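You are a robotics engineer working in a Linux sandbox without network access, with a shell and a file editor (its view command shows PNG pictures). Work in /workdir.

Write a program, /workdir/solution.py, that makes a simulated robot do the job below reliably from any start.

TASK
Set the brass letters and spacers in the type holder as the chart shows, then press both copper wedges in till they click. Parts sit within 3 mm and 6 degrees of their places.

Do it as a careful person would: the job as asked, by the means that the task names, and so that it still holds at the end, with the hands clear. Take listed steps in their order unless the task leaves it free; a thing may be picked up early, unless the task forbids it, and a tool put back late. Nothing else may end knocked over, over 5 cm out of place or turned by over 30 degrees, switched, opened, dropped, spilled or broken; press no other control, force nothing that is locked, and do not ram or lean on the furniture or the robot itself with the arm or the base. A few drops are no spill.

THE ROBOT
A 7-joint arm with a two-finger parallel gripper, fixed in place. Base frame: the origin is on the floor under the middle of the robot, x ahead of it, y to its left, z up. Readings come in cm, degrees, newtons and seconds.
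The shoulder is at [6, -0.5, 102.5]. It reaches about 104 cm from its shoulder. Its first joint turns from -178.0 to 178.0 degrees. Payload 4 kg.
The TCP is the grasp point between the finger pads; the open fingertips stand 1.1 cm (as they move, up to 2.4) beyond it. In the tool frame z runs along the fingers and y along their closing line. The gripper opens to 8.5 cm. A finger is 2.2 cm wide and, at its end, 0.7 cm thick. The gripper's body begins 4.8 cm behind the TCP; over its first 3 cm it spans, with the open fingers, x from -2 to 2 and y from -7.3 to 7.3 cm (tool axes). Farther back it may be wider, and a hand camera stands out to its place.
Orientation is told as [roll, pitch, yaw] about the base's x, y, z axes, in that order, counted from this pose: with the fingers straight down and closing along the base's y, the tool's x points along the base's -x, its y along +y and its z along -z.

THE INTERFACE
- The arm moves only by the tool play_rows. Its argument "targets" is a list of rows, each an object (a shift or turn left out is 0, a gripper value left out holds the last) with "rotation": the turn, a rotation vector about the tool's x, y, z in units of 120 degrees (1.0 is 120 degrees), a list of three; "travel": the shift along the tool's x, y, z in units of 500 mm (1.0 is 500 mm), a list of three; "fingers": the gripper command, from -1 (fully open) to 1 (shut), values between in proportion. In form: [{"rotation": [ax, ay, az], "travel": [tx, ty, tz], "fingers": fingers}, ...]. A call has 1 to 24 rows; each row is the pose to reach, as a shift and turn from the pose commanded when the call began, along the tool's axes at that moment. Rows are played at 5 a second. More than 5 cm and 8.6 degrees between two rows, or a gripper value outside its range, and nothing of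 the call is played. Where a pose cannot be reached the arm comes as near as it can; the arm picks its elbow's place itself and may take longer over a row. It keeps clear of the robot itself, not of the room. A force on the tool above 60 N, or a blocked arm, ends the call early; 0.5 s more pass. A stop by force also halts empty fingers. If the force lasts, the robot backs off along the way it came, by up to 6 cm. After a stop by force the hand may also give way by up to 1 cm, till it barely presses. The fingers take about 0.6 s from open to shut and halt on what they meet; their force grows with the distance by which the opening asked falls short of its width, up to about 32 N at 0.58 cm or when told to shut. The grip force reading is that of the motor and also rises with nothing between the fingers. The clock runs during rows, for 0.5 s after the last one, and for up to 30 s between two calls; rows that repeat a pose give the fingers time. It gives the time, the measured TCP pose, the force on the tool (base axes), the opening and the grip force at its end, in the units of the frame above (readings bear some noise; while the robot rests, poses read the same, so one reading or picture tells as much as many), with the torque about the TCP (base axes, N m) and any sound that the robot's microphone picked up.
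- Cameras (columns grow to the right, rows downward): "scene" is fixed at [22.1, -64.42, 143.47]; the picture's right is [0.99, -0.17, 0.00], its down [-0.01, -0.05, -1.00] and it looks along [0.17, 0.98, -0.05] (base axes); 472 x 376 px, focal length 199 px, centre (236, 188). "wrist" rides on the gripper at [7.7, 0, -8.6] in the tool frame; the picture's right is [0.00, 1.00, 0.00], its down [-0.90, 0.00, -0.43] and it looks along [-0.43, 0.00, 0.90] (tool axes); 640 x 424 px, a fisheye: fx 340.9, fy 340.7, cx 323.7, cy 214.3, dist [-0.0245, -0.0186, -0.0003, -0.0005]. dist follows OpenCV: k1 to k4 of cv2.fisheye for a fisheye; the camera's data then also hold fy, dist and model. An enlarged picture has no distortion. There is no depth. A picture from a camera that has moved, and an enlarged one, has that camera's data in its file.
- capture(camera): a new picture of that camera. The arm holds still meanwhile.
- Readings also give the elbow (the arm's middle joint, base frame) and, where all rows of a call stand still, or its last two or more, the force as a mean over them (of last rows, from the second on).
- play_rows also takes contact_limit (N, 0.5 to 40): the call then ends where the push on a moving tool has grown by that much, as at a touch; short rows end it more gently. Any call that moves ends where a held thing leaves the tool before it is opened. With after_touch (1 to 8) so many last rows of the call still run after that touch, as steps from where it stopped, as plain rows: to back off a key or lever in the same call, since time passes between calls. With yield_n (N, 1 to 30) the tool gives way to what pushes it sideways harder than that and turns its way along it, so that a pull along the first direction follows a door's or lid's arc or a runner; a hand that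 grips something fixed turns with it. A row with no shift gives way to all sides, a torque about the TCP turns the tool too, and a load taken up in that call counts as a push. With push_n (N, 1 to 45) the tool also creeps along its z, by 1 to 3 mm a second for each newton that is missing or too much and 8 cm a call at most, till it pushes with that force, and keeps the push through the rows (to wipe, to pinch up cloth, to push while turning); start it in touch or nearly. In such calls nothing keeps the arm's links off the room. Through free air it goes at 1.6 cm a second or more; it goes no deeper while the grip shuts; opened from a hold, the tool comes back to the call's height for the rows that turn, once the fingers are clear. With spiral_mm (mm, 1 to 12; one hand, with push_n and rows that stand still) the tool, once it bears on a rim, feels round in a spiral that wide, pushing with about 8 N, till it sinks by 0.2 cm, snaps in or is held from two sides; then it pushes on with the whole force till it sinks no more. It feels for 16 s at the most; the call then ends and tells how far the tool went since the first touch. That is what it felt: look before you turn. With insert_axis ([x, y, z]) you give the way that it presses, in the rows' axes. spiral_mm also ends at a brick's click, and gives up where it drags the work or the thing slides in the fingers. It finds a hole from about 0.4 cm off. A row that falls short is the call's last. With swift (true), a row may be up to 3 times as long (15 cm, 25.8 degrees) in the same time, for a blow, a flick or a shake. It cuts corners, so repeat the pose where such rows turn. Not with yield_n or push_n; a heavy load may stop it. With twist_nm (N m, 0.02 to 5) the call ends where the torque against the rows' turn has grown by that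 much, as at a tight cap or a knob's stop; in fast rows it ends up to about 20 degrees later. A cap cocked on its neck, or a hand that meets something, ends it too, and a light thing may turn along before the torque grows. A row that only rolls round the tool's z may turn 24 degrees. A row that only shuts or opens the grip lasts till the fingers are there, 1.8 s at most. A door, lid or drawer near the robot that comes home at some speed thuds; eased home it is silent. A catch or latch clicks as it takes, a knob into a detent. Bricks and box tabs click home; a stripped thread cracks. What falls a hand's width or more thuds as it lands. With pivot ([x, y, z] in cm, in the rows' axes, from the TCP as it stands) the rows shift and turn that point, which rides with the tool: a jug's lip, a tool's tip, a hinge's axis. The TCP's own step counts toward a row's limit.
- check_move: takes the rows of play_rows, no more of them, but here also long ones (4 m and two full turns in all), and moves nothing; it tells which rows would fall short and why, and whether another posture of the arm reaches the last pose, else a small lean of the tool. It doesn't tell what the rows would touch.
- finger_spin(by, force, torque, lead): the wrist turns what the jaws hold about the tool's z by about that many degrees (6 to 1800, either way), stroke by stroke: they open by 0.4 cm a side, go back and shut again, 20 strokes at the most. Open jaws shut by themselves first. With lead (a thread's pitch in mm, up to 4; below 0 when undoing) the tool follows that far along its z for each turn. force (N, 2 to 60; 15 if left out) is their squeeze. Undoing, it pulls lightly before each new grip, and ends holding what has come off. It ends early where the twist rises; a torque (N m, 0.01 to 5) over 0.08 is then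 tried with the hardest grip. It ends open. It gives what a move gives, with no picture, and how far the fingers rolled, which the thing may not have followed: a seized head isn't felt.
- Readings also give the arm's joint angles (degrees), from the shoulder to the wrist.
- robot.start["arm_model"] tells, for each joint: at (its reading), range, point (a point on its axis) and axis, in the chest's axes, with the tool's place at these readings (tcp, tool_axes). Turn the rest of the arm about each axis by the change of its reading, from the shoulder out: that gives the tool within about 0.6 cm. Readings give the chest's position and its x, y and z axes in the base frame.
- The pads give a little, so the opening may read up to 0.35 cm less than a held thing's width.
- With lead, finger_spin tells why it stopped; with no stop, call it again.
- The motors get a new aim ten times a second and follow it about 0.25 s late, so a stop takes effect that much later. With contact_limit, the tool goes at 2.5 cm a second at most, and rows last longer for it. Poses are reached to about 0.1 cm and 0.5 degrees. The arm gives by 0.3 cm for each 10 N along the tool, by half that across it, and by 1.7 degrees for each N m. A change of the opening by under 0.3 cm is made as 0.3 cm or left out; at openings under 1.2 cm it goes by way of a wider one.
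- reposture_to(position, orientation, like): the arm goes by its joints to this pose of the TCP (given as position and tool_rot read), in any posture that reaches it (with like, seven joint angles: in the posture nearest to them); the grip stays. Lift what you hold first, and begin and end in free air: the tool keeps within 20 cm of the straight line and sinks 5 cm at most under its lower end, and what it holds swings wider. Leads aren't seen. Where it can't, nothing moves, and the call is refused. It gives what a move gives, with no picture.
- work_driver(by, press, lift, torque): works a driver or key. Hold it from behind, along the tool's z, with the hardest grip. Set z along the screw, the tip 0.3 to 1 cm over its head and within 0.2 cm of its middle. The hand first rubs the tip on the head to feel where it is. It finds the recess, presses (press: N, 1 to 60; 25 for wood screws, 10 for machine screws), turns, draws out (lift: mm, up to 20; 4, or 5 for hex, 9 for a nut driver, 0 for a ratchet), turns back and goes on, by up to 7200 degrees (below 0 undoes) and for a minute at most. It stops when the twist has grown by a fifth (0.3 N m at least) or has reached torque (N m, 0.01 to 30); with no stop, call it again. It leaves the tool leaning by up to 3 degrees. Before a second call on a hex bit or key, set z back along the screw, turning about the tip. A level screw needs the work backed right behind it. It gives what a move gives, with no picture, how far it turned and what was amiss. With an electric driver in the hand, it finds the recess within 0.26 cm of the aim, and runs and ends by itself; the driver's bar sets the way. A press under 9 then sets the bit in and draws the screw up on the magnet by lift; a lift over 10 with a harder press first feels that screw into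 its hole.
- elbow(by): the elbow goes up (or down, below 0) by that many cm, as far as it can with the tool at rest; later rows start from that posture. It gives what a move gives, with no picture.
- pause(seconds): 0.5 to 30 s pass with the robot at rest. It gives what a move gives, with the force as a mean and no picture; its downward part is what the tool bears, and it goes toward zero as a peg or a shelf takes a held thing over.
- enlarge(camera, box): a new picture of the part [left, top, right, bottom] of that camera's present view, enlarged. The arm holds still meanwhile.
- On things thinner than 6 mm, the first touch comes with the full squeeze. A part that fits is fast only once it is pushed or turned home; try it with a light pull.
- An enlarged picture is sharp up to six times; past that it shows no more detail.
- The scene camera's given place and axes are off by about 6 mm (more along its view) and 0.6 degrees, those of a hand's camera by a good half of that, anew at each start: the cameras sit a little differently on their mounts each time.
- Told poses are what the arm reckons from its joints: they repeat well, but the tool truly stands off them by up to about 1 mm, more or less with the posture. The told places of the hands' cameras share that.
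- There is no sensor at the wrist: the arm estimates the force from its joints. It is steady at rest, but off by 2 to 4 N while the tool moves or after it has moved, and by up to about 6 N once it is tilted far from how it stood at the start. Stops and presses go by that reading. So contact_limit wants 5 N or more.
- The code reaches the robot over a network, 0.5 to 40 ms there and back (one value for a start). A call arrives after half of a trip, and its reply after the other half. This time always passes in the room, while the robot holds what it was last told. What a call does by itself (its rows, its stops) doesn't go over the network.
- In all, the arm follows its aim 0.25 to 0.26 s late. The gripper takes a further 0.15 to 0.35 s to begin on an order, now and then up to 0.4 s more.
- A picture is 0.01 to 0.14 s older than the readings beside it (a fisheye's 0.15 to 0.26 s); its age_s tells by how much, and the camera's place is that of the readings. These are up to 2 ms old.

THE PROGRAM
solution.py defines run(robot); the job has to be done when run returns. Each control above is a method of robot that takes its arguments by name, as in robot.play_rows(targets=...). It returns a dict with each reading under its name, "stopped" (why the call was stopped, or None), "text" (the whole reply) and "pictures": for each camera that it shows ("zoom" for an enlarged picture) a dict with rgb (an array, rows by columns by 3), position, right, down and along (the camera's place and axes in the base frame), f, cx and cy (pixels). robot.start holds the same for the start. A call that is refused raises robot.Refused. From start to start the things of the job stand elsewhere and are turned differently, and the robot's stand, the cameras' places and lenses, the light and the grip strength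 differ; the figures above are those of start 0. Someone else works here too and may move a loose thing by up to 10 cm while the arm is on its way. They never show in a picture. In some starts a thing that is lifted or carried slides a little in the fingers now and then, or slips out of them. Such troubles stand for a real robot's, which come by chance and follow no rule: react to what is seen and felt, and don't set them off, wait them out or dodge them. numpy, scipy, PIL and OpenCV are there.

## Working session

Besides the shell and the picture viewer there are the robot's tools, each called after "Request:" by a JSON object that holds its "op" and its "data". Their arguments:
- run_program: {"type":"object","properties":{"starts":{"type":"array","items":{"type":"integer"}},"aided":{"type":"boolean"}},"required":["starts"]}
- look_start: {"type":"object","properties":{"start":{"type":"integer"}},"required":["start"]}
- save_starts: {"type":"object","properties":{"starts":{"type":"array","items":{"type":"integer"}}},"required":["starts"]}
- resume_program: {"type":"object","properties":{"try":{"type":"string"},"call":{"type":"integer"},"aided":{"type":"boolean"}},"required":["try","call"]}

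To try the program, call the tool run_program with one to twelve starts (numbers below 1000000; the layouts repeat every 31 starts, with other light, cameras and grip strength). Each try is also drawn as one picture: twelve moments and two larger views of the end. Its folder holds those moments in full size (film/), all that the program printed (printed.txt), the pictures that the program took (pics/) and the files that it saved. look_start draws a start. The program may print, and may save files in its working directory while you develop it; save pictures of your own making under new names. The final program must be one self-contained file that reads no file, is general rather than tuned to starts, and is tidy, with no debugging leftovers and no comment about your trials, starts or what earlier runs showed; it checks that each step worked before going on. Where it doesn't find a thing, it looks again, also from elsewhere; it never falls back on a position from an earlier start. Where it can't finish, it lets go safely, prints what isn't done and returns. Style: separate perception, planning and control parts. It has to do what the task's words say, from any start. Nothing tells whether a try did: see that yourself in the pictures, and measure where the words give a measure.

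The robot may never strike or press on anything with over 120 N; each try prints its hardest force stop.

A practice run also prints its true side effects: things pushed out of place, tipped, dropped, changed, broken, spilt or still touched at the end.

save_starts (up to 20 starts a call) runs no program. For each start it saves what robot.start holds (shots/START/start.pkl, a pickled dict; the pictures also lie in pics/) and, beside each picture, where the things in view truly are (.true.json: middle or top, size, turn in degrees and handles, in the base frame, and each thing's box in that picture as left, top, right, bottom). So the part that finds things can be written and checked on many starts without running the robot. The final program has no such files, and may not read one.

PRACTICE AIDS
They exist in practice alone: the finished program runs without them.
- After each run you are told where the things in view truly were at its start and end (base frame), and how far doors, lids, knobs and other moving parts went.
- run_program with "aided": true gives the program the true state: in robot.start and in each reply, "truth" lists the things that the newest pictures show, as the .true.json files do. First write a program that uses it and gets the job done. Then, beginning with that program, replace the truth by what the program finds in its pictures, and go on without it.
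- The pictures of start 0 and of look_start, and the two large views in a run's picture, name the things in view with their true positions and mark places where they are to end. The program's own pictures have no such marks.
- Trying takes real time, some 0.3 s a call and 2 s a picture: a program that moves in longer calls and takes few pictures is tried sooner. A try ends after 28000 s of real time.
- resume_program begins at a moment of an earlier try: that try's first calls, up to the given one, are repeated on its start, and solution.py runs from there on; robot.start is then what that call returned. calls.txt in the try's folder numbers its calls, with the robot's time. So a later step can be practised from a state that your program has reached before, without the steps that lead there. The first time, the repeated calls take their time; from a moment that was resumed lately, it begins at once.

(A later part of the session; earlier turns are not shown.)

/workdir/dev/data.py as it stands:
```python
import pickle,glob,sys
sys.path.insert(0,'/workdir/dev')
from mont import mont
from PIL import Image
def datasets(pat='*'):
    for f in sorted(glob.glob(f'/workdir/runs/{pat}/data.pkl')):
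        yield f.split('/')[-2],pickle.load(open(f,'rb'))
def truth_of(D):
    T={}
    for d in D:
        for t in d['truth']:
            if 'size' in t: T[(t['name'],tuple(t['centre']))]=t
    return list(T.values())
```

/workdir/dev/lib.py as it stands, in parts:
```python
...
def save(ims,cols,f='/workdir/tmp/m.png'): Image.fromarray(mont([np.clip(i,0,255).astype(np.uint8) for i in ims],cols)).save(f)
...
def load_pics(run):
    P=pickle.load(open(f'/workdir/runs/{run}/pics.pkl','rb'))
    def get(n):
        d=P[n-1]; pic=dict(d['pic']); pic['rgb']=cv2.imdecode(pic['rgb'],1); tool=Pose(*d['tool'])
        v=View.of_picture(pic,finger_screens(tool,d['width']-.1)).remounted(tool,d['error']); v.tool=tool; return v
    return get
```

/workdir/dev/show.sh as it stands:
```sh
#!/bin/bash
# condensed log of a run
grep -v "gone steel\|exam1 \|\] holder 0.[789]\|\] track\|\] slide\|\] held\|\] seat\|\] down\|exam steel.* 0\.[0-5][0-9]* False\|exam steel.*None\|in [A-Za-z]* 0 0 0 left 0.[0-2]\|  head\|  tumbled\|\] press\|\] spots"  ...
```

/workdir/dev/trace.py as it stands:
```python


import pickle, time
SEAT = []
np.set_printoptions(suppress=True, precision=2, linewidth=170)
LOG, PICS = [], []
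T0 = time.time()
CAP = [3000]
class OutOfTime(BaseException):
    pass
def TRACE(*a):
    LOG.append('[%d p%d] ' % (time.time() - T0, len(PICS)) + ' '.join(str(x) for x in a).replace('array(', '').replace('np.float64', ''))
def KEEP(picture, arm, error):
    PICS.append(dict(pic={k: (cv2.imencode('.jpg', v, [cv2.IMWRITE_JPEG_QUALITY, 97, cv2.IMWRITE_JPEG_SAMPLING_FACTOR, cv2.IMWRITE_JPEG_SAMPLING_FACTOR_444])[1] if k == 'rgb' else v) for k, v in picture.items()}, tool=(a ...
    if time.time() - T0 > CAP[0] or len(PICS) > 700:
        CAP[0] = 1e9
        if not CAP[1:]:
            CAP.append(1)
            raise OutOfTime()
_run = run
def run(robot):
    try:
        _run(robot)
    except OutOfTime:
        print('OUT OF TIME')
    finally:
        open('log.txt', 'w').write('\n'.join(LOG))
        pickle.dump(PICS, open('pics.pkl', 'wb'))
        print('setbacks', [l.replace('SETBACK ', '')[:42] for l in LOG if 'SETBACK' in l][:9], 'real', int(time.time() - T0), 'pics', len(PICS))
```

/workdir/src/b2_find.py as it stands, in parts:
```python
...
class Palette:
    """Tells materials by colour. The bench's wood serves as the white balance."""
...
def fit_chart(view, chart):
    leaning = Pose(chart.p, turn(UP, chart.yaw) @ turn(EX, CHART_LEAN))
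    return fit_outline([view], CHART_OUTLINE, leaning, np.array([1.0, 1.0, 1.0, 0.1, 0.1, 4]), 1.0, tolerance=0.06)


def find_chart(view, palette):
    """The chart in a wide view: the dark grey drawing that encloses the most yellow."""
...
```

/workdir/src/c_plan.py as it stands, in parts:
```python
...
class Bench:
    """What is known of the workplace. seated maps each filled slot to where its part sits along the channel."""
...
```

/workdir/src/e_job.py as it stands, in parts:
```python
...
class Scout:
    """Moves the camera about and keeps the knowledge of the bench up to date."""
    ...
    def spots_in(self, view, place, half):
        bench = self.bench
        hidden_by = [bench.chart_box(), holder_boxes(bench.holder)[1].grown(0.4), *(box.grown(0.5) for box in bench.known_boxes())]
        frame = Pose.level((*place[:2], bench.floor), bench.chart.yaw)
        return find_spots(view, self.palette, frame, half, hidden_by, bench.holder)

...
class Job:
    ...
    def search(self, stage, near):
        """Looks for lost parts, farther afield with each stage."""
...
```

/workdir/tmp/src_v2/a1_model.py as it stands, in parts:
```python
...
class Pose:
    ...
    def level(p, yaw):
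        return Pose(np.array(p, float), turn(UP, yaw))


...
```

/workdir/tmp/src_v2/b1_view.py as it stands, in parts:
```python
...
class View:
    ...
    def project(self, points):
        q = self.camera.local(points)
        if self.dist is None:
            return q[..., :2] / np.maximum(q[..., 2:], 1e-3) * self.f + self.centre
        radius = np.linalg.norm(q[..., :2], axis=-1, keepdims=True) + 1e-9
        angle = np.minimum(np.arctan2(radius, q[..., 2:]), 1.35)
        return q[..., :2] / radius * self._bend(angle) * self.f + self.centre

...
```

Request:
{"op": "run_program", "data": {"starts": [5,7,9,10,11,1]}}

```text
start 5: the program ran to its end; ended at 1467 s after 829 calls; force stops 0; side effects: none; picture: runs/020_start5/film.png
truly, at the start (base frame, cm): type holder middle [40.9, 44.7, 89.5], turned -45.0 degrees; spacer middle [37.2, 58.3, 89.5], turned 74.0 degrees; letter d block middle [30.4, 44.1, 89.7], turned 145.0 degrees; letter n block middle [41.4, 32.1, 89.7], turned -130.0 degrees; letter a block middle [19.2, 52.5, 89.7], turned 102.0 degrees; letter h block middle [52.5, 42.5, 89.7], turned -46.0 degrees; spacer middle [39.0, 36.3, 89.5], turned -54.0 degrees; letter e block middle [31.6, 71.3, 89.7], turned 72.0 degrees; letter d block middle [46.4, 49.8, 89.7], turned -86.0 degrees; letter a block middle [42.6, 65.6, 89.7], turned -6.0 degrees; letter m block middle [14.3, 71.7, 89.7], turned 40.0 degrees; spacer middle [59.8, 30.1, 90.0], turned 79.0 degrees; copper wedge middle [8.6, 76.9, 89.3], turned -34.0 degrees; copper wedge middle [53.3, 27.5, 89.8], turned 54.0 degrees; type tray middle [59.5, 27.0, 88.9], turned -45.0 degrees
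truly, at the end (base frame, cm): type holder middle [40.9, 44.7, 89.5], turned -45.0 degrees; spacer middle [38.6, 43.9, 90.5], turned -45.0 degrees; letter d block middle [34.7, 47.8, 90.7], turned -45.0 degrees; letter n block middle [38.0, 50.6, 90.7], turned 135.0 degrees; letter a block middle [35.9, 46.6, 90.7], turned -45.0 degrees; letter h block middle [40.6, 48.0, 90.7], turned -45.0 degrees; spacer middle [35.8, 52.8, 90.5], turned -45.0 degrees; spacer middle [32.8, 49.8, 90.5], turned -45.0 degrees; letter e block middle [33.7, 48.8, 90.7], turned -45.0 degrees; letter d block middle [36.8, 51.8, 90.7], turned -45.0 degrees; letter a block middle [39.3, 49.3, 90.7], turned -45.0 degrees; letter m block middle [37.4, 45.2, 90.7], turned -45.0 degrees; spacer middle [41.7, 46.9, 90.5], turned 135.0 degrees; copper wedge middle [39.7, 42.8, 90.5], turned 135.0 degrees; copper wedge middle [42.8, 45.8, 90.5], turned -45.0 degrees; letter o block middle [26.5, 60.3, 90.2], turned 133.0 degrees
truly, parts that move: gauge lift key slides from 0 (shut) to 16 (open) mm: -0 at the start, -0 to -0 on the way, -0 at the end; top drawer slides from 0 (shut) to 475 (open) mm: 0 at the start, 0 to 0 on the way, 0 at the end; gauge foot slides from 0 (shut) to 16 (open) mm: -0 at the start, -0 to -0 on the way, -0 at the end; second drawer slides from 0 (shut) to 475 (open) mm: 0 at the start, 0 to 0 on the way, 0 at the end; lever punch ram slides from 0 (shut) to 36 (open) mm: -0 at the start, -0 to -0 on the way, -0 at the end; temperature dial turns from 0 (shut) to 120 (open) degrees: 0 at the start, 0 to 0 on the way, 0 at the end; hot stamping press ram slides from 0 (shut) to 65 (open) mm: -0 at the start, -0 to -0 on the way, -0 at the end; burnishing wheel turns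 from 0 (shut) to 360 (open) degrees: 0 at the start, 0 to 0 on the way, 0 at the end
Both rows are set and both wedges have clicked.
setbacks ['[165 p50] a part has slid too far in the f', '[205 p55] a part slipped out of the finger', '[553 p98] a part slipped out of the finger', '[652 p126] a part slipped out of the finge', '[681 p132] a part slipped out of the finge', '[718 p139] a part is no longer where it wa', '[807 p144] a part slipped out of the finge', '[884 p154] a part slipped out of the finge', '[945 p163] a part slipped out of the finge'] real 1514 pics 235

start 7: the program ran to its end; ended at 1106 s after 644 calls; force stops 0; side effects: none; picture: runs/020_start7/film.png
truly, at the start (base frame, cm): type holder middle [33.3, 33.4, 89.5], turned -93.0 degrees; spacer middle [21.8, 69.2, 89.5], turned -173.0 degrees; letter d block middle [9.8, 60.7, 89.7], turned 35.0 degrees; letter n block middle [47.2, 27.9, 89.7], turned 95.0 degrees; letter a block middle [17.8, 39.5, 89.7], turned -103.0 degrees; letter h block middle [68.9, 19.6, 89.7], turned -102.0 degrees; spacer middle [61.0, 12.4, 90.0], turned -29.0 degrees; spacer middle [45.6, 11.5, 89.5], turned -9.0 degrees; letter e block middle [1.2, 59.4, 89.7], turned -123.0 degrees; letter d block middle [43.8, 21.0, 89.7], turned 169.0 degrees; letter a block middle [51.0, 31.1, 89.7], turned 18.0 degrees; letter m block middle [30.0, 59.9, 89.7], turned 28.0 degrees; spacer middle [66.5, 9.0, 89.5], turned -152.0 degrees; copper wedge middle [34.6, 57.3, 89.3], turned 33.0 degrees; copper wedge middle [72.2, 16.7, 89.3], turned 7.0 degrees; letter o block middle [23.0, 49.7, 90.2], turned 133.0 degrees
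truly, at the end (base frame, cm): type holder middle [33.3, 33.4, 89.5], turned -93.0 degrees; spacer middle [31.6, 42.8, 90.5], turned 87.0 degrees; letter d block middle [35.8, 41.1, 90.7], turned -93.0 degrees; letter n block middle [35.7, 39.5, 90.7], turned 87.0 degrees; letter a block middle [35.6, 37.6, 90.7], turned -93.0 degrees; letter h block middle [35.6, 35.8, 90.7], turned -94.0 degrees; spacer middle [35.5, 34.3, 90.5], turned -94.0 degrees; spacer middle [45.6, 11.5, 89.5], turned -9.0 degrees; letter e block middle [31.5, 41.4, 90.7], turned -93.0 degrees; letter d block middle [31.5, 40.0, 90.7], turned -93.0 degrees; letter a block middle [31.4, 38.3, 90.7], turned -93.0 degrees; letter m block middle [31.2, 36.2, 90.7], turned -93.0 degrees; spacer middle [35.9, 42.6, 90.5], turned -93.0 degrees; copper wedge middle [34.6, 57.3, 89.3], turned 33.0 degrees; copper wedge middle [72.2, 16.7, 89.3], turned 7.0 degrees; type tray middle [56.0, 16.4, 88.9], turned -45.0 degrees
truly, parts that move: gauge lift key slides from 0 (shut) to 16 (open) mm: -0 at the start, -0 to -0 on the way, -0 at the end; top drawer slides from 0 (shut) to 475 (open) mm: 0 at the start, 0 to 0 on the way, 0 at the end; gauge foot slides from 0 (shut) to 16 (open) mm: -0 at the start, -0 to -0 on the way, -0 at the end
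Not done: wedge of row 1 is not set; the wedge of row 1 has not clicked; spacer of row 2 is not set; wedge of row 2 is not set; the wedge of row 2 has not clicked
setbacks ['[163 p49] a part slipped out of the finger', '[196 p54] a part is no longer where it was', '[256 p62] a part slipped out of the finger', '[285 p67] a part slipped out of the finger', '[353 p76] a part slipped out of the finger', '[578 p105] a part slipped out of the finge', '[642 p116] a part slipped out of the finge'] real 1107 pics 206

start 9: the program ran to its end; ended at 1362 s after 828 calls; force stops 0; side effects: none; picture: runs/020_start9/film.png
truly, at the start (base frame, cm): type holder middle [39.4, 32.2, 89.5], turned -46.0 degrees; spacer middle [21.5, 49.9, 90.0], turned 54.0 degrees; letter d block middle [15.1, 64.5, 89.7], turned 44.0 degrees; letter n block middle [72.8, 15.2, 89.7], turned -152.0 degrees; letter a block middle [33.3, 60.4, 89.7], turned 117.0 degrees; letter h block middle [70.7, 5.9, 89.7], turned 160.0 degrees; spacer middle [52.7, 23.7, 89.5], turned -31.0 degrees; spacer middle [67.5, 13.0, 90.0], turned 70.0 degrees; letter e block middle [32.2, 54.1, 89.7], turned 34.0 degrees; letter d block middle [61.5, 4.3, 90.2], turned -68.0 degrees; letter a block middle [14.0, 58.4, 89.7], turned -99.0 degrees; letter m block middle [38.6, 50.9, 89.7], turned -99.0 degrees; spacer middle [32.1, 28.5, 89.5], turned 19.0 degrees; copper wedge middle [21.7, 35.1, 89.3], turned -68.0 degrees; copper wedge middle [46.0, 36.3, 89.3], turned -165.0 degrees; letter l block middle [58.9, 20.2, 90.2], turned -49.0 degrees
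truly, at the end (base frame, cm): type holder middle [39.4, 32.2, 89.5], turned -46.0 degrees; spacer middle [31.4, 37.4, 90.5], turned -46.0 degrees; letter d block middle [35.5, 39.4, 90.7], turned -46.0 degrees; letter n block middle [36.7, 38.2, 90.7], turned -46.0 degrees; letter a block middle [34.5, 34.2, 90.7], turned -46.0 degrees; letter h block middle [49.1, 29.5, 89.7], turned -145.0 degrees; spacer middle [49.2, 29.4, 91.5], turned 114.0 degrees; spacer middle [37.2, 31.4, 90.5], turned 134.0 degrees; letter e block middle [32.3, 36.4, 90.7], turned -46.0 degrees; letter d block middle [33.3, 35.4, 90.7], turned -46.0 degrees; letter a block middle [38.0, 36.8, 90.7], turned -46.0 degrees; letter m block middle [35.9, 32.7, 90.7], turned -46.0 degrees; spacer middle [34.5, 40.4, 90.5], turned -46.0 degrees; copper wedge middle [21.7, 35.1, 89.3], turned -68.0 degrees; copper wedge middle [46.0, 36.3, 89.3], turned -165.0 degrees; letter o block middle [26.5, 46.2, 90.2], turned 133.0 degrees
truly, parts that move: gauge foot slides from 0 (shut) to 16 (open) mm: -0 at the start, -0 to -0 on the way, -0 at the end; top drawer slides from 0 (shut) to 475 (open) mm: 0 at the start, 0 to 0 on the way, 0 at the end; gauge lift key slides from 0 (shut) to 16 (open) mm: -0 at the start, -0 to -0 on the way, -0 at the end; hot stamping press ram slides from 0 (shut) to 65 (open) mm: -0 at the start, -0 to -0 on the way, -0 at the end; burnishing wheel turns from 0 (shut) to 360 (open) degrees: 0 at the start, 0 to 0 on the way, 0 at the end; burnisher switch turns from 0 (shut) to 50 (open) degrees: -0 at the start, -0 to -0 on the way, -0 at the end; lever punch ram slides from 0 (shut) to 36 (open) mm: -0 at the start, -0 to -0 on the way, -0 at the end; lever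 punch lever turns from 0 (shut) to 90 (open) degrees: -0 at the start, -0 to -0 on the way, -0 at the end
Not done: H of row 1 is not set; spacer of row 1 is not set; wedge of row 1 is not set; the wedge of row 1 has not clicked; wedge of row 2 is not set; the wedge of row 2 has not clicked
setbacks ['[310 p66] a part slipped out of the finger', '[379 p73] a part slipped out of the finger', '[471 p87] a part slipped out of the finger', '[961 p243] a part slipped out of the finge', '[1013 p253] a part slipped out of the fing', '[1085 p260] a part slipped out of the fing'] real 1423 pics 304

start 10: the program ran to its end; ended at 1295 s after 751 calls; force stops 0; side effects: none; picture: runs/020_start10/film.png
truly, at the start (base frame, cm): type holder middle [36.3, 44.6, 89.5], turned -44.0 degrees; spacer middle [13.4, 64.2, 90.0], turned 172.0 degrees; letter d block middle [28.3, 58.5, 89.7], turned -136.0 degrees; letter n block middle [47.2, 26.9, 90.2], turned 137.0 degrees; letter a block middle [-2.4, 67.6, 89.7], turned 157.0 degrees; letter h block middle [50.9, 12.7, 89.7], turned 139.0 degrees; spacer middle [34.4, 34.0, 89.5], turned 129.0 degrees; spacer middle [58.3, 21.2, 90.0], turned 73.0 degrees; letter e block middle [4.1, 78.4, 89.7], turned -4.0 degrees; letter d block middle [19.8, 47.4, 89.7], turned -15.0 degrees; letter a block middle [20.8, 80.5, 89.7], turned 63.0 degrees; letter m block middle [34.4, 65.8, 89.7], turned 173.0 degrees; copper wedge middle [24.5, 54.4, 89.3], turned -173.0 degrees; copper wedge middle [67.7, 31.2, 89.3], turned -73.0 degrees; type tray middle [52.5, 27.0, 88.9], turned -45.0 degrees
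truly, at the end (base frame, cm): type holder middle [36.2, 44.6, 89.5], turned -44.0 degrees; spacer middle [28.1, 49.6, 90.5], turned 136.0 degrees; letter d block middle [32.1, 51.6, 90.7], turned -44.0 degrees; letter n block middle [33.3, 50.5, 90.7], turned 136.0 degrees; letter a block middle [31.3, 46.4, 90.7], turned -44.0 degrees; letter h block middle [35.9, 47.9, 90.7], turned -44.0 degrees; spacer middle [31.1, 52.6, 90.5], turned 136.0 degrees; spacer middle [37.0, 46.9, 90.5], turned 136.0 degrees; letter e block middle [29.1, 48.6, 90.7], turned -44.0 degrees; letter d block middle [30.1, 47.6, 90.7], turned -44.0 degrees; letter a block middle [34.6, 49.2, 90.7], turned -44.0 degrees; letter m block middle [32.8, 45.0, 90.7], turned -44.0 degrees; spacer middle [34.0, 43.8, 90.5], turned -45.0 degrees; copper wedge middle [38.2, 45.8, 90.5], turned 136.0 degrees; copper wedge middle [35.2, 42.7, 90.5], turned 136.0 degrees; setting chart middle [52.6, 49.8, 94.1], turned -45.0 degrees
truly, parts that move: gauge lift key slides from 0 (shut) to 16 (open) mm: -0 at the start, -0 to -0 on the way, -0 at the end; gauge foot slides from 0 (shut) to 16 (open) mm: -0 at the start, -0 to -0 on the way, -0 at the end; top drawer slides from 0 (shut) to 475 (open) mm: 0 at the start, 0 to 0 on the way, 0 at the end; burnishing wheel turns from 0 (shut) to 360 (open) degrees: 0 at the start, 0 to 0 on the way, 0 at the end; burnisher switch turns from 0 (shut) to 50 (open) degrees: -0 at the start, -0 to -0 on the way, -0 at the end
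Both rows are set and both wedges have clicked.
setbacks ['[169 p47] a part slipped out of the finger', '[210 p54] a part slipped out of the finger', '[259 p61] a part slipped out of the finger', '[358 p76] a part slipped out of the finger', '[385 p80] a part slipped out of the finger', '[546 p101] a part slipped out of the finge'] real 1345 pics 204

start 11: the program ran to its end; ended at 1273 s after 754 calls; force stops 0; side effects: none; picture: runs/020_start11/film.png
truly, at the start (base frame, cm): type holder middle [30.7, 49.4, 89.5], turned -40.0 degrees; spacer middle [11.8, 67.0, 90.0], turned -171.0 degrees; letter d block middle [-3.2, 76.5, 89.7], turned -40.0 degrees; letter n block middle [43.3, 41.5, 89.7], turned 34.0 degrees; letter a block middle [13.6, 60.7, 90.2], turned -160.0 degrees; letter h block middle [29.4, 37.2, 89.7], turned 8.0 degrees; spacer middle [18.7, 46.2, 89.5], turned 90.0 degrees; spacer middle [55.0, 28.1, 90.0], turned -125.0 degrees; letter e block middle [18.6, 79.5, 89.7], turned -139.0 degrees; letter d block middle [51.8, 31.0, 90.2], turned 45.0 degrees; letter a block middle [16.1, 51.8, 89.7], turned -17.0 degrees; letter m block middle [23.0, 74.3, 89.7], turned -164.0 degrees; spacer middle [64.1, 31.1, 89.5], turned -64.0 degrees; copper wedge middle [4.4, 69.5, 89.8], turned -98.0 degrees; copper wedge middle [41.9, 30.3, 89.8], turned 114.0 degrees; letter o block middle [15.9, 63.9, 90.2], turned 133.0 degrees
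truly, at the end (base frame, cm): type holder middle [30.8, 52.5, 89.5], turned -40.0 degrees; spacer middle [22.3, 56.8, 90.5], turned -40.0 degrees; letter d block middle [24.5, 55.0, 90.7], turned -40.0 degrees; letter n block middle [27.4, 58.1, 90.7], turned -40.0 degrees; letter a block middle [25.8, 53.9, 90.7], turned -40.0 degrees; letter h block middle [30.3, 55.8, 90.7], turned -40.0 degrees; spacer middle [18.7, 46.2, 89.5], turned 90.0 degrees; spacer middle [25.1, 60.1, 90.5], turned 140.0 degrees; letter e block middle [23.4, 56.0, 90.7], turned -40.0 degrees; letter d block middle [26.2, 59.2, 90.7], turned -40.0 degrees; letter a block middle [28.9, 57.0, 90.7], turned -40.0 degrees; letter m block middle [27.3, 52.6, 90.7], turned -40.0 degrees; spacer middle [31.4, 54.8, 90.5], turned -40.0 degrees; copper wedge middle [4.4, 69.5, 89.8], turned -98.0 degrees; copper wedge middle [41.9, 30.3, 89.8], turned 114.0 degrees; type tray middle [48.9, 30.5, 88.9], turned -45.0 degrees
Not done: wedge of row 1 is not set; the wedge of row 1 has not clicked; spacer of row 2 is not set; wedge of row 2 is not set; the wedge of row 2 has not clicked
setbacks ['[151 p49] a part slipped out of the finger', '[226 p60] a part slipped out of the finger', '[262 p64] a part slipped out of the finger', '[554 p104] a part slipped out of the finge', '[683 p122] a part slipped out of the finge', '[770 p130] a part slipped out of the finge', "[887 p143] the fingers didn't close on the"] real 1315 pics 245

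start 1: the program ran to its end; ended at 1640 s after 889 calls; force stops 0; side effects: none; picture: runs/020_start1/film.png
truly, at the start (base frame, cm): type holder middle [32.7, 45.5, 89.5], turned -42.0 degrees; spacer middle [12.1, 59.6, 90.0], turned -128.0 degrees; letter d block middle [27.2, 72.8, 89.7], turned 70.0 degrees; letter n block middle [40.6, 24.3, 89.7], turned 71.0 degrees; letter a block middle [5.8, 76.7, 89.7], turned -168.0 degrees; letter h block middle [36.6, 30.8, 89.7], turned -169.0 degrees; spacer middle [67.1, 30.3, 89.5], turned 23.0 degrees; spacer middle [53.7, 27.3, 90.0], turned 156.0 degrees; letter e block middle [5.8, 58.0, 89.7], turned -178.0 degrees; letter d block middle [60.3, 27.2, 90.2], turned -69.0 degrees; letter a block middle [27.2, 38.1, 89.7], turned -71.0 degrees; letter m block middle [18.1, 47.3, 89.7], turned -46.0 degrees; spacer middle [44.9, 44.2, 89.5], turned -21.0 degrees; copper wedge middle [-0.4, 69.4, 89.3], turned 38.0 degrees; copper wedge middle [31.7, 34.9, 89.3], turned -148.0 degrees; type tray middle [52.5, 27.0, 88.9], turned -45.0 degrees
truly, at the end (base frame, cm): type holder middle [32.6, 45.6, 89.5], turned -42.0 degrees; spacer middle [33.3, 47.8, 90.5], turned 139.0 degrees; letter d block middle [28.2, 52.4, 90.7], turned -42.0 degrees; letter n block middle [29.4, 51.3, 90.7], turned 138.0 degrees; letter a block middle [27.6, 47.2, 90.7], turned -42.0 degrees; letter h block middle [32.2, 48.9, 90.7], turned -41.0 degrees; spacer middle [24.2, 50.2, 90.5], turned 138.0 degrees; spacer middle [30.4, 44.7, 90.5], turned 138.0 degrees; letter e block middle [25.3, 49.3, 90.7], turned -42.0 degrees; letter d block middle [26.3, 48.3, 90.7], turned -42.0 degrees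; letter a block middle [30.8, 50.1, 90.7], turned -42.0 degrees; letter m block middle [29.1, 45.8, 90.7], turned -42.0 degrees; spacer middle [27.1, 53.4, 90.5], turned -42.0 degrees; copper wedge middle [31.6, 43.6, 90.5], turned 138.0 degrees; copper wedge middle [34.5, 46.8, 90.5], turned -42.0 degrees; letter o block middle [19.4, 60.3, 90.2], turned 133.0 degrees
Both rows are set and both wedges have clicked.
setbacks ['[196 p58] a part slipped out of the finger', '[238 p63] a part slipped out of the finger', '[288 p70] a part slipped out of the finger', '[371 p82] a part slipped out of the finger', '[534 p108] a part slipped out of the finge', '[602 p115] a part is no longer where it wa', '[682 p120] a part slipped out of the finge', '[770 p132] a part slipped out of the finge', '[1159 p169] a part slipped out of the fing'] real 1722 pics 245
```

```bash
cd /workdir && echo == 7; dev/show.sh 020_start7 | sed -n '/^\[7[5-9][0-9] /,$p' | head -40; grep "spots" runs/020_start7/log.txt | cut -c1-500; echo == 9; dev/show.sh 020_start9 | sed -n '/^\[4[5-9][0-9] /,$p' | head -42
```

```text
== 7
[755 p132] MOVE E [ 1.17 59.39 89.58] open 3.4 [-123 -0.] None
[790 p136] MOVE D [42.07 38.29 89.22] open 3.4 [ 9 -33.] [43.29, 35.23, 89.58], [-47., 57.]
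[820 p139] exam brass 1.0 [ 0.99 -10.6] 'D', [43.26, 35.18, 89.58], 1.0, 133 0.86
[820 p139] MOVE D [43.26 35.18 89.58] open 3.4 [-227 -0.] None
[860 p143] MOVE A [50.91 31.02 89.58] open 3.4 [-162 -0.] None
[893 p147] MOVE M [29.96 59.86 89.57] open 3.4 [28 -0.] None
[964 p161] reposture [-13.7 25.4 -61.8 91.6 -6.5 65.2 72.6] [ 28.41 14.39 0 92.96 -31.45 72.84 95.14]
[1016 p179] exam brass 0.74 [-23.61 -15.27] 'O', [22.94, 49.69, 90.07], 1.0, 133 0.88
[1021 p181] exam copper 0.8 [-20.97 -1.87] 'wedge', [34.57, 57.26, 89.27], 0.0, -57 0.83
[1033 p183] reposture [-26.3 34.4 -69.6 92.8 33 76.6 -31.8] [16.59 18.2 0 94.29 0.21 67.81 -0.28]
[1077 p197] exam brass 0.74 [-23.6 -15.05] 'O', [22.91, 49.71, 90.08], 1.0, -47 0.91
[1082 p199] exam copper 0.8 [-20.77 -1.86] 'wedge', [34.61, 57.21, 89.28], 0.0, -58 0.89
[1092 p202] exam brass 0.72 [ 17.67 -10.63] 'L', [55.28, 23.69, 90.08], 1.0, -49 0.91
[1099 p204] reposture [ 47.8 33.1 -60 88.6 29 75.6 -26.4] [84.7 21.17 0 89.86 -0.21 69.27 0.27]
[71 p17] spots c0.75(34,-4) b0.72(30,-4) s0.66(30,-14) b0.78(9,-9) b0.69(18,-11) b0.49(11,-21) s0.23(38,-17) s0.63(19,-26) b0.84(9,-14) c0.80(-20,-2) b0.74(-24,-15) b0.71(-20,-26) s0.33(-13,-28) s0.76(-39,-2) b0.69(-26,-3) b0.43(-45,-24) b0.30(-40,-17)
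== 9
[456 p86] MOVE H [70.68 5.8 89.59] open 3.4 [-199 -0.] None
[469 p87] INJECT H [22.06 3.15 -2 ]
[471 p87] SETBACK a part slipped out of the fingers
[478 p90] exam brass 0.57 [ 1.52 -21.11] 'A', [39.98, 23.74, 89.59], 1.0, -46 0.87
[485 p93] exam steel 0.54 [-29.76 -16.41] 'spacer', [21.59, 49.81, 89.99], 1.0, 54 0.92
[490 p95] exam steel 0.48 [ 8.72 -12.11] 'spacer', [52.16, 25.28, 89.49], 1.0, 128 0.86
[587 p128] exam brass 0.57 [ 2.03 -21.31] 'A', [40 , 23.75, 89.59], 1.0, -46 0.86
[593 p130] exam brass 0.71 [ 11.2 -12.4] 'H', [53.02, 23.32, 89.39], 0.0, -145 0.75
[599 p132] exam steel 0.71 [ 9.2 -11.8] 'spacer', [52.15, 25.29, 89.49], 1.0, 129 0.89
[599 p132] reposture [ -1.8 44.3 -61 71.7 37.8 84.5 76.7] [ 27.34 31.63 0 73.07 0 75.31 104.06]
[610 p134] exam brass 0.76 [ 11.2 -12.4] 'H', [53 , 23.34, 89.39], 0.0, -145 0.78
[619 p137] exam brass 0.78 [ 17.6 -10.6] 'L', [58.9, 20.14, 90.09], 1.0, -49 0.91
[623 p139] exam steel 0.61 [28.6 -9.8] 'spacer', [67.51, 12.91, 89.99], 1.0, 70 0.91
[626 p141] exam brass 0.83 [ 30.8 -19.8] 'D', [61.53, 4.24, 90.09], 1.0, -69 0.88
[630 p143] exam copper 0.73 [-3 -8.2] 'wedge', [46.03, 36.23, 89.29], -0.0, 105 0.89
[630 p143] MOVE H [53 23.34 89.39] open 3.3 [-55 -33.] [49.1, 29.48, 89.59], [-56., 57.]
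[668 p148] exam steel 1.0 [ 5.19 -11.44] 'spacer', [49.91, 28.62, 89.39], -0.0, -145 0.62
[729 p168] exam steel 0.8 [ 3.8 -12.4] 'spacer', [48.41, 28.33, 89.49], -1.0, 124 0.63
[734 p170] exam steel 0.8 [ 5.2 -11.4] 'spacer', [49.94, 28.12, 89.39], -0.0, 125 0.65
[767 p181] exam brass 0.57 [ 1.63 -21.09] 'A', [40 , 23.73, 89.59], 1.0, -47 0.86
[773 p184] exam copper 0.73 [-2.75 -8.21] 'wedge', [46 , 36.24, 89.29], 0.0, 105 0.9
[778 p187] exam steel 0.83 [ 3.82 -12.02] 'spacer', [48.6, 28.59, 89.39], 0.0, -55 0.63
[783 p189] exam steel 0.83 [ 5.22 -11.42] 'spacer', [49.88, 28.04, 89.39], 0.0, -55 0.63
[790 p192] exam brass 0.78 [ 17.53 -10.66] 'L', [58.9, 20.11, 90.09], 1.0, -49 0.87
[832 p207] exam brass 0.57 [-25.73 -5.63] 'E', [32.21, 54.08, 89.58], 1.0, 34 0.87
[835 p209] exam brass 0.75 [-18.73 -3.23] 'M', [38.69, 50.85, 89.58], 1.0, -99 0.87
[838 p211] exam brass 0.88 [-23.73 -15.23] 'O', [26.55, 46.15, 90.08], 1.0, -47 0.88
[841 p213] exam copper 0.73 [-19.52 -26.31] 'wedge', [21.69, 35.07, 89.29], -0.0, -158 0.88
[841 p213] reposture [ 27.8 22.6 -53.4 98.5 19.4 68.7 9.9] [66.57 14.47 0 99.75 0 65.78 29.53]
[850 p216] exam brass 0.64 [ 1.6 -21.2] 'A', [40 , 23.74, 89.59], 1.0, -46 0.88
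[854 p218] exam steel 0.79 [ 4 -12.2] 'spacer', [48.03, 29.04, 89.49], -1.0, 125 0.6
[859 p220] exam steel 0.79 [ 5 -11.4] 'spacer', [49.45, 28.7, 89.39], 0.0, -55 0.68
[863 p222] exam copper 0.75 [-2.8 -8.2] 'wedge', [45.99, 36.22, 89.28], 0.0, 105 0.87
[869 p225] exam brass 0.78 [ 17.35 -10.67] 'L', [58.9, 20.13, 90.09], 1.0, -49 0.91
[873 p227] exam steel 0.61 [28.33 -9.86] 'spacer', [67.52, 12.92, 89.99], 1.0, 70 0.91
[876 p229] exam brass 0.83 [ 30.85 -20.01] 'D', [61.54, 4.23, 90.08], 1.0, -68 0.86
[884 p232] exam steel 0.54 [-29.62 -16.33] 'spacer', [21.59, 49.79, 89.99], -1.0, 54 0.92
[906 p238] MOVE spacer [21.59 49.79 89.99] open 3.4 [-126 -0.] None
[940 p242] MOVE E [32.21 54.08 89.58] open 3.4 [-146 -0.] None
[959 p243] INJECT corner E [ 8.49 -2.3 0 ]
[961 p243] SETBACK a part slipped out of the fingers
[978 p249] exam brass 0.26 [ -0.84 -18.5] 'E', [40.63, 27.6, 89.59], 1.0, 44 0.87
```

```bash
cd /workdir && echo == 11; dev/show.sh 020_start11 | sed -n '/^\[7[5-9][0-9] /,$p' | head -50; grep "spots" runs/020_start11/log.txt | cut -c1-500; grep -h "drag" runs/020_*/log.txt | cut -c1-100
```

```text
== 11
[756 p129] MOVE E [27.68 53.68 90.99] open 2.9 [-97 -0.] [33.18, 41.93, 89.25], [-213., -0.]
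[767 p130] INJECT H [ 5.63 -2.22 0 ]
[770 p130] SETBACK a part slipped out of the fingers
[818 p136] exam brass 0.8 [ -5.82 -14.47] 'E', [28.56, 52.06, 90.88], 0.3, 90 0.86 True
[839 p138] MOVE E [28.56 52.06 90.88] open 4.3 [-99 -0.] [33.18, 41.93, 89.44], [-33., 0.]
[873 p142] exam brass 1.0 [ 3.96 -18.32] 'O', [33.35, 42.08, 89.53], -1.0, 149 0.87
[873 p142] MOVE E [33.35 42.08 89.53] open 3.4 [-31 57.] [33.18, 41.93, 89.29], [-33., -33.]
[885 p143] width 0.0
[887 p143] SETBACK the fingers didn't close on the part
[895 p145] exam brass 1.0 [ 3.41 -19.27] 'E', [32.27, 41.55, 89.1 ], 0.0, 121 0.81
[899 p146] MOVE E [32.27 41.55 89.1 ] open 3.4 [-149 -28.] [33.18, 41.93, 89.53], [-33., 62.]
[927 p149] exam brass 1.0 [ 3.98 -18.08] 'E', [33.23, 41.94, 89.53], 1.0, 147 0.87
[927 p149] MOVE E [33.23 41.94 89.53] open 3.4 [-33 -0.] None
[973 p153] drag [ 0.69 -3.94 0 ] [ 0.04 -0.03 0.02]
[978 p153] dragged [ 0.71 -3.76 0.01]
[982 p155] exam brass 0.38 [ 2.35 -16.43] 'D', [33.48, 44.16, 89.52], 1.0, -130 0.87
[983 p155] MOVE D [33.48 44.16 89.52] open 3.4 [-130 -0.] None
[1016 p159] MOVE A [13.64 60.71 90.03] open 3.4 [-160 -0.] None
[1050 p163] MOVE M [23.01 74.3 89.53] open 3.7 [-75 25.] [32.12, 42.99, 89.53], [-31., 25.]
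[1079 p166] exam brass 1.0 [ 2.26 -18.1] 'M', [32.09, 42.99, 89.53], 1.0, -121 0.89
[1079 p166] MOVE M [32.09 42.99 89.53] open 3.4 [-121 -0.] None
[1191 p199] exam brass 0.73 [-23.7 -15.25] 'O', [15.92, 63.8, 90.03], 1.0, 133 0.89
[1203 p204] reposture [ 47.5 42.2 -56.7 103.8 26.7 10.1 17 ] [ 83.27 28.76 0 105.11 -78.83 30.21 107.87]
[1232 p212] reposture [ 57 45.3 -51.7 93.8 15.6 14 28 ] [ 87.43 34.01 0 95.06 -72.02 30.87 98.61]
[1291 p236] exam copper 0.77 [-36.07 -19.39] 'wedge', [ 4.39, 69.51, 89.73], 0.0, 172 0.92
[1291 p236] reposture [ 39.5 45.8 -56.5 96.8 11.3 16.6 38.3] [ 72.91 32.4 0 98.05 -71.01 36.01 104.04]
[1299 p238] exam brass 0.73 [-23.68 -15.06] 'O', [15.91, 63.84, 90.03], 1.0, 133 0.91
[1305 p241] exam copper 0.72 [ 18.4 -20.6] 'wedge', [41.85, 30.26, 89.73], 0.0, 24 0.94
[1312 p244] exam brass 0.67 [ 17.58 -10.74] 'L', [48.31, 37.82, 90.03], 1.0, -49 0.91
[70 p19] spots c0.68(18,-21) s0.72(34,-4) s0.53(29,-12) b0.43(12,-12) b0.67(18,-11) b0.60(25,-13) s0.21(14,-28) b0.43(5,-25) s0.67(-9,-26) s0.22(5,-28) b0.79(-24,-19) b0.73(-24,-15) b0.55(-15,-24) c0.77(-36,-19) b0.66(-26,-3) b0.65(-33,-2) s0.57(-26,-28) s0.41(-29,-16) b0.56(-46,-20) s0.36(-38,-28)
[214 p62] drag [4. 0. 0.] [-0.03  0.05 -0.04]
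[220 p62] dragged [ 3.88  0.1  -0.04]
[392 p88] drag [4. 0. 0.] [ 0.02  0.04 -0.03]
[397 p88] dragged [ 4.03  0.08 -0.03]
[709 p125] drag [4. 0. 0.] [ 0.05  0.09 -0.  ]
[713 p125] dragged [ 3.9   0.1  -0.02]
[994 p151] drag [-0.43 -2.46  0.  ] [-0.06 -0.02 -0.02]
[998 p151] dragged [-0.43 -2.3  -0.03]
[187 p51] drag [2.5 0.  0. ] [-0.01  0.03 -0.  ]
[190 p51] dragged [ 2.33  0.11 -0.02]
[278 p65] drag [-0.69 -3.94  0.  ] [ 0.01 -0.03 -0.03]
[282 p65] dragged [-0.58 -3.73 -0.01]
[405 p84] drag [4. 0. 0.] [-0.01  0.03 -0.01]
[409 p84] dragged [ 3.91  0.18 -0.01]
[168 p53] drag [2.5 0.  0. ] [0.03 0.03 0.01]
[171 p53] dragged [ 2.42  0.11 -0.01]
[973 p153] drag [ 0.69 -3.94  0.  ] [ 0.04 -0.03  0.02]
[978 p153] dragged [ 0.71 -3.76  0.01]
[226 p59] drag [2.35 0.86 0.  ] [ 0.07  0.01 -0.01]
[229 p59] dragged [ 2.35  0.91 -0.02]
[843 p150] drag [-2.   -3.46  0.  ] [0.02 0.02 0.11]
[848 p150] dragged [-1.83 -3.26  0.09]
[912 p160] drag [-0.69 -3.94  0.  ] [-0.07 -0.05  0.08]
[917 p160] dragged [-0.66 -3.77  0.09]
[183 p53] drag [ 3.06 -2.57  0.  ] [ 0.03 -0.   -0.01]
[187 p53] dragged [ 3.1  -2.41 -0.01]
[675 p122] drag [ 3.06 -2.57  0.  ] [-0.01 -0.02  0.01]
[679 p122] dragged [ 3.   -2.38 -0.02]
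[411 p80] drag [-0.69 -3.94  0.  ] [-0.   -0.06  0.02]
[416 p80] dragged [-0.6  -3.84  0.  ]
[990 p250] drag [ 1.25 -2.17  0.  ] [-0.03 -0.02  0.  ]
[993 p250] dragged [ 1.19 -1.97  0.  ]
```

```bash
cd /workdir && grep "steel.*\[ *\(1[789]\|20\)\.[0-9]* *-2[4-7]" runs/020_start7/log.txt | cut -c1-150 | head -5;  grep "steel.*\[ *-\([789]\|10\)\.[0-9]* *-2[4-7]" runs/020_start11/log.txt | cut -c1-150 | head -5
```

```text
[139 p48] gone steel [ 19.4 -26.2   1.4] 0.63
[590 p111] gone steel [ 19.33 -26.38   1.4 ] 0.62
[990 p169] gone steel [ 19.4 -26.2   1.4] 0.63
[1033 p183] gone steel [ 19.2 -26.2   1.4] 0.66
[1105 p205] gone steel [ 19.4 -25.8   1.4] 0.26
[95 p32] gone steel [ -9.2 -25.8   1.4] 0.67
[275 p69] gone steel [ -9.45 -25.91   1.4 ] 0.66
[284 p72] gone steel [ -9.45 -25.91   1.4 ] 0.63
[755 p129] gone steel [ -9.3  -25.58   1.4 ] 0.63
[1113 p171] gone steel [ -9.15 -25.63   1.4 ] 0.56
```

```bash
cd /workdir && cat >> dev/lib.py <<'E'
import re
def scout_of(run):
    get=load_pics(run); L=open(f'/workdir/runs/{run}/log.txt').read().split('\n')
    cal=[l for l in L if '] cal ' in l][-1]; n=[float(x) for x in re.findall(r'-?\d+\.?\d*(?:e-?\d+)?',cal.split('] cal')[1])]
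    holder=Pose.level(n[6:9],n[9])
    p0=int(re.search(r'p(\d+)',[l for l in L if '] chart' in l][0]).group(1))
    pal=Palette(get(1)); chart=find_chart(get(p0-1),pal); chart=fit_chart(get(p0),chart)[0]
    sc=Scout.__new__(Scout); sc.bench=Bench(holder,chart); sc.palette=pal
    return sc,get,L
E
cat > tmp/t.py <<'E'
exec(open('/workdir/dev/lib.py').read())
ims=[]
for run,k,p in (('020_start7',48,(45.6,11.5)),('020_start11',32,(18.7,46.2))):
    sc,get,L=scout_of(run); v=get(k); P=np.array([*p,sc.bench.floor+1.4])
    print([(s.metal,round(s.strength,2),s.place[:2]) for s in sc.spots_in(v,P,(10,10))])
    im=v.rgb.copy(); cv2.circle(im,tuple(v.project(P).astype(int)),30,(255,0,0)); ims.append(im)
save(ims,2)
E
python3 tmp/t.py
```

```text
[('brass', 0.63, array([44.21, 20.84])), ('steel', 0.39, array([45.31,  8.67]))]
[('steel', 0.5, array([21.4 , 57.65])), ('brass', 0.44, array([16.3, 52. ])), ('steel', 0.31, array([14.46, 46.77])), ('steel', 0.23, array([30.72, 48.03]))]
```

View /workdir/tmp/m.png

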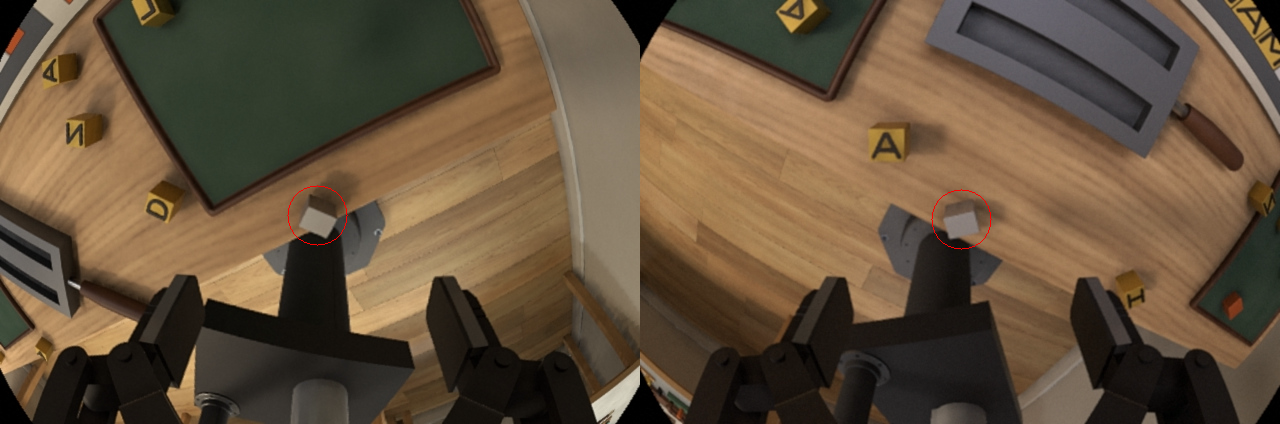

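```bash
cd /workdir && grep -n -B6 -A2 "holder 0\.[0-5]" runs/020_start11/log.txt | sed 's/  */ /g' | cut -c1-140 | head -30; grep -c "holder 0\.[0-5]" runs/020_*/log.txt; grep -h -B3 "no longer\|too far\|no move\|no path\|again" runs/020_start{5,1,7,10}/log.txt | grep -v "\] seat\|head" | sed 's/  */ /g' | cut -c1-140 | head -40
```

```text
1-[28 p8] cal [ 0.33 0.02 -0.22] [ 0.04 0.34 -0.02] [27.43 52.2 90.43] -40.4
2:[35 p9] holder 0.31 [0.11 0.52 0. ] 0.8
3-[42 p11] holder 0.86 [ 0.08 -0.05 0. ] -0.1
4-[47 p11] touch -1.76
runs/020_start1/log.txt:0
runs/020_start10/log.txt:0
runs/020_start11/log.txt:1
runs/020_start5/log.txt:0
runs/020_start7/log.txt:0
runs/020_start9/log.txt:0
[149 p48] track spacer 0.88 1.0
[164 p49] holder 0.84 [-0.02 -0.03 0. ] -0.0
[165 p50] held spacer steady 0.78 slid 0.90 [-0.83 0. -0.9 ] 6.8
[165 p50] SETBACK a part has slid too far in the fingers
--
[341 p75] move A [42.55 65.63 89.59] open 3.4 [-186. 49.] ([23.61, 56.54, 90.09]), [-197., 49.]))
[345 p76] track A 0.9 0.93
[353 p76] no path [40.64 65.85 97.07] [-186. 49.] [40.93 38.87 97.07] [-135. 49.]
--
[711 p138] move E [29.57 56.57 89.59] open 3.4 [ 45. -33.] ([23.61, 56.54, 90.04]), [-17., 57.]))
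[718 p139] track M 0.51 0.55
[718 p139] SETBACK a part is no longer where it was
--
[584 p114] exam brass 0.81 [-11.7 -18.8 1.4] ('H', [24.91, 49.52, 90.78]), (-0.0), 47) 0.84 True
[586 p114] move H [24.91 49.52 90.78] open 3.8 [-132. -0.] ([40.96, 44.65, 89.4 ]), [-158., 47.]))
[602 p115] track H 0.85 0.34
[602 p115] SETBACK a part is no longer where it was
--
[1504 p219] gone steel [ 5.28 -27.34 1.4 ] 0.37
[1505 p219] move wedge [31.64 34.82 89.3 ] open 2.7 [-58. -0.] ([40.96, 44.65, 89.3 ]), [-188., 0.]))
[1508 p220] track wedge 0.24 0.0
[1508 p220] SETBACK a part is no longer where it was
--
[188 p53] reposture [ 4.9 29. -50.6 98.6 24.5 64.3 24.1] [39.37 20.4 0. 99.81 0.01 59.94 47.63]
[193 p53] move spacer [60.96 12.39 89.98] open 3.4 [-209. -0.] None
[196 p54] track spacer 0.2 0.0
[196 p54] SETBACK a part is no longer where it was
--
[592 p107] exam brass 0.74 [ -1.42 -13.61 1.4 ] ('H', [35.29, 46.88, 91.89]), (-0.7), 36) 0.85 True
[592 p107] move H [35.29 46.88 91.89] open 3.4 [-54. 57.] ([44.15, 43.61, 89.34]), [-41., 15.]))
[608 p108] track H 0.83 1.0
[614 p108] no path [36.51 45.13 95.77] [-54. 57.] [36.24 38.48 95.7 ] [-134. 57.]
```

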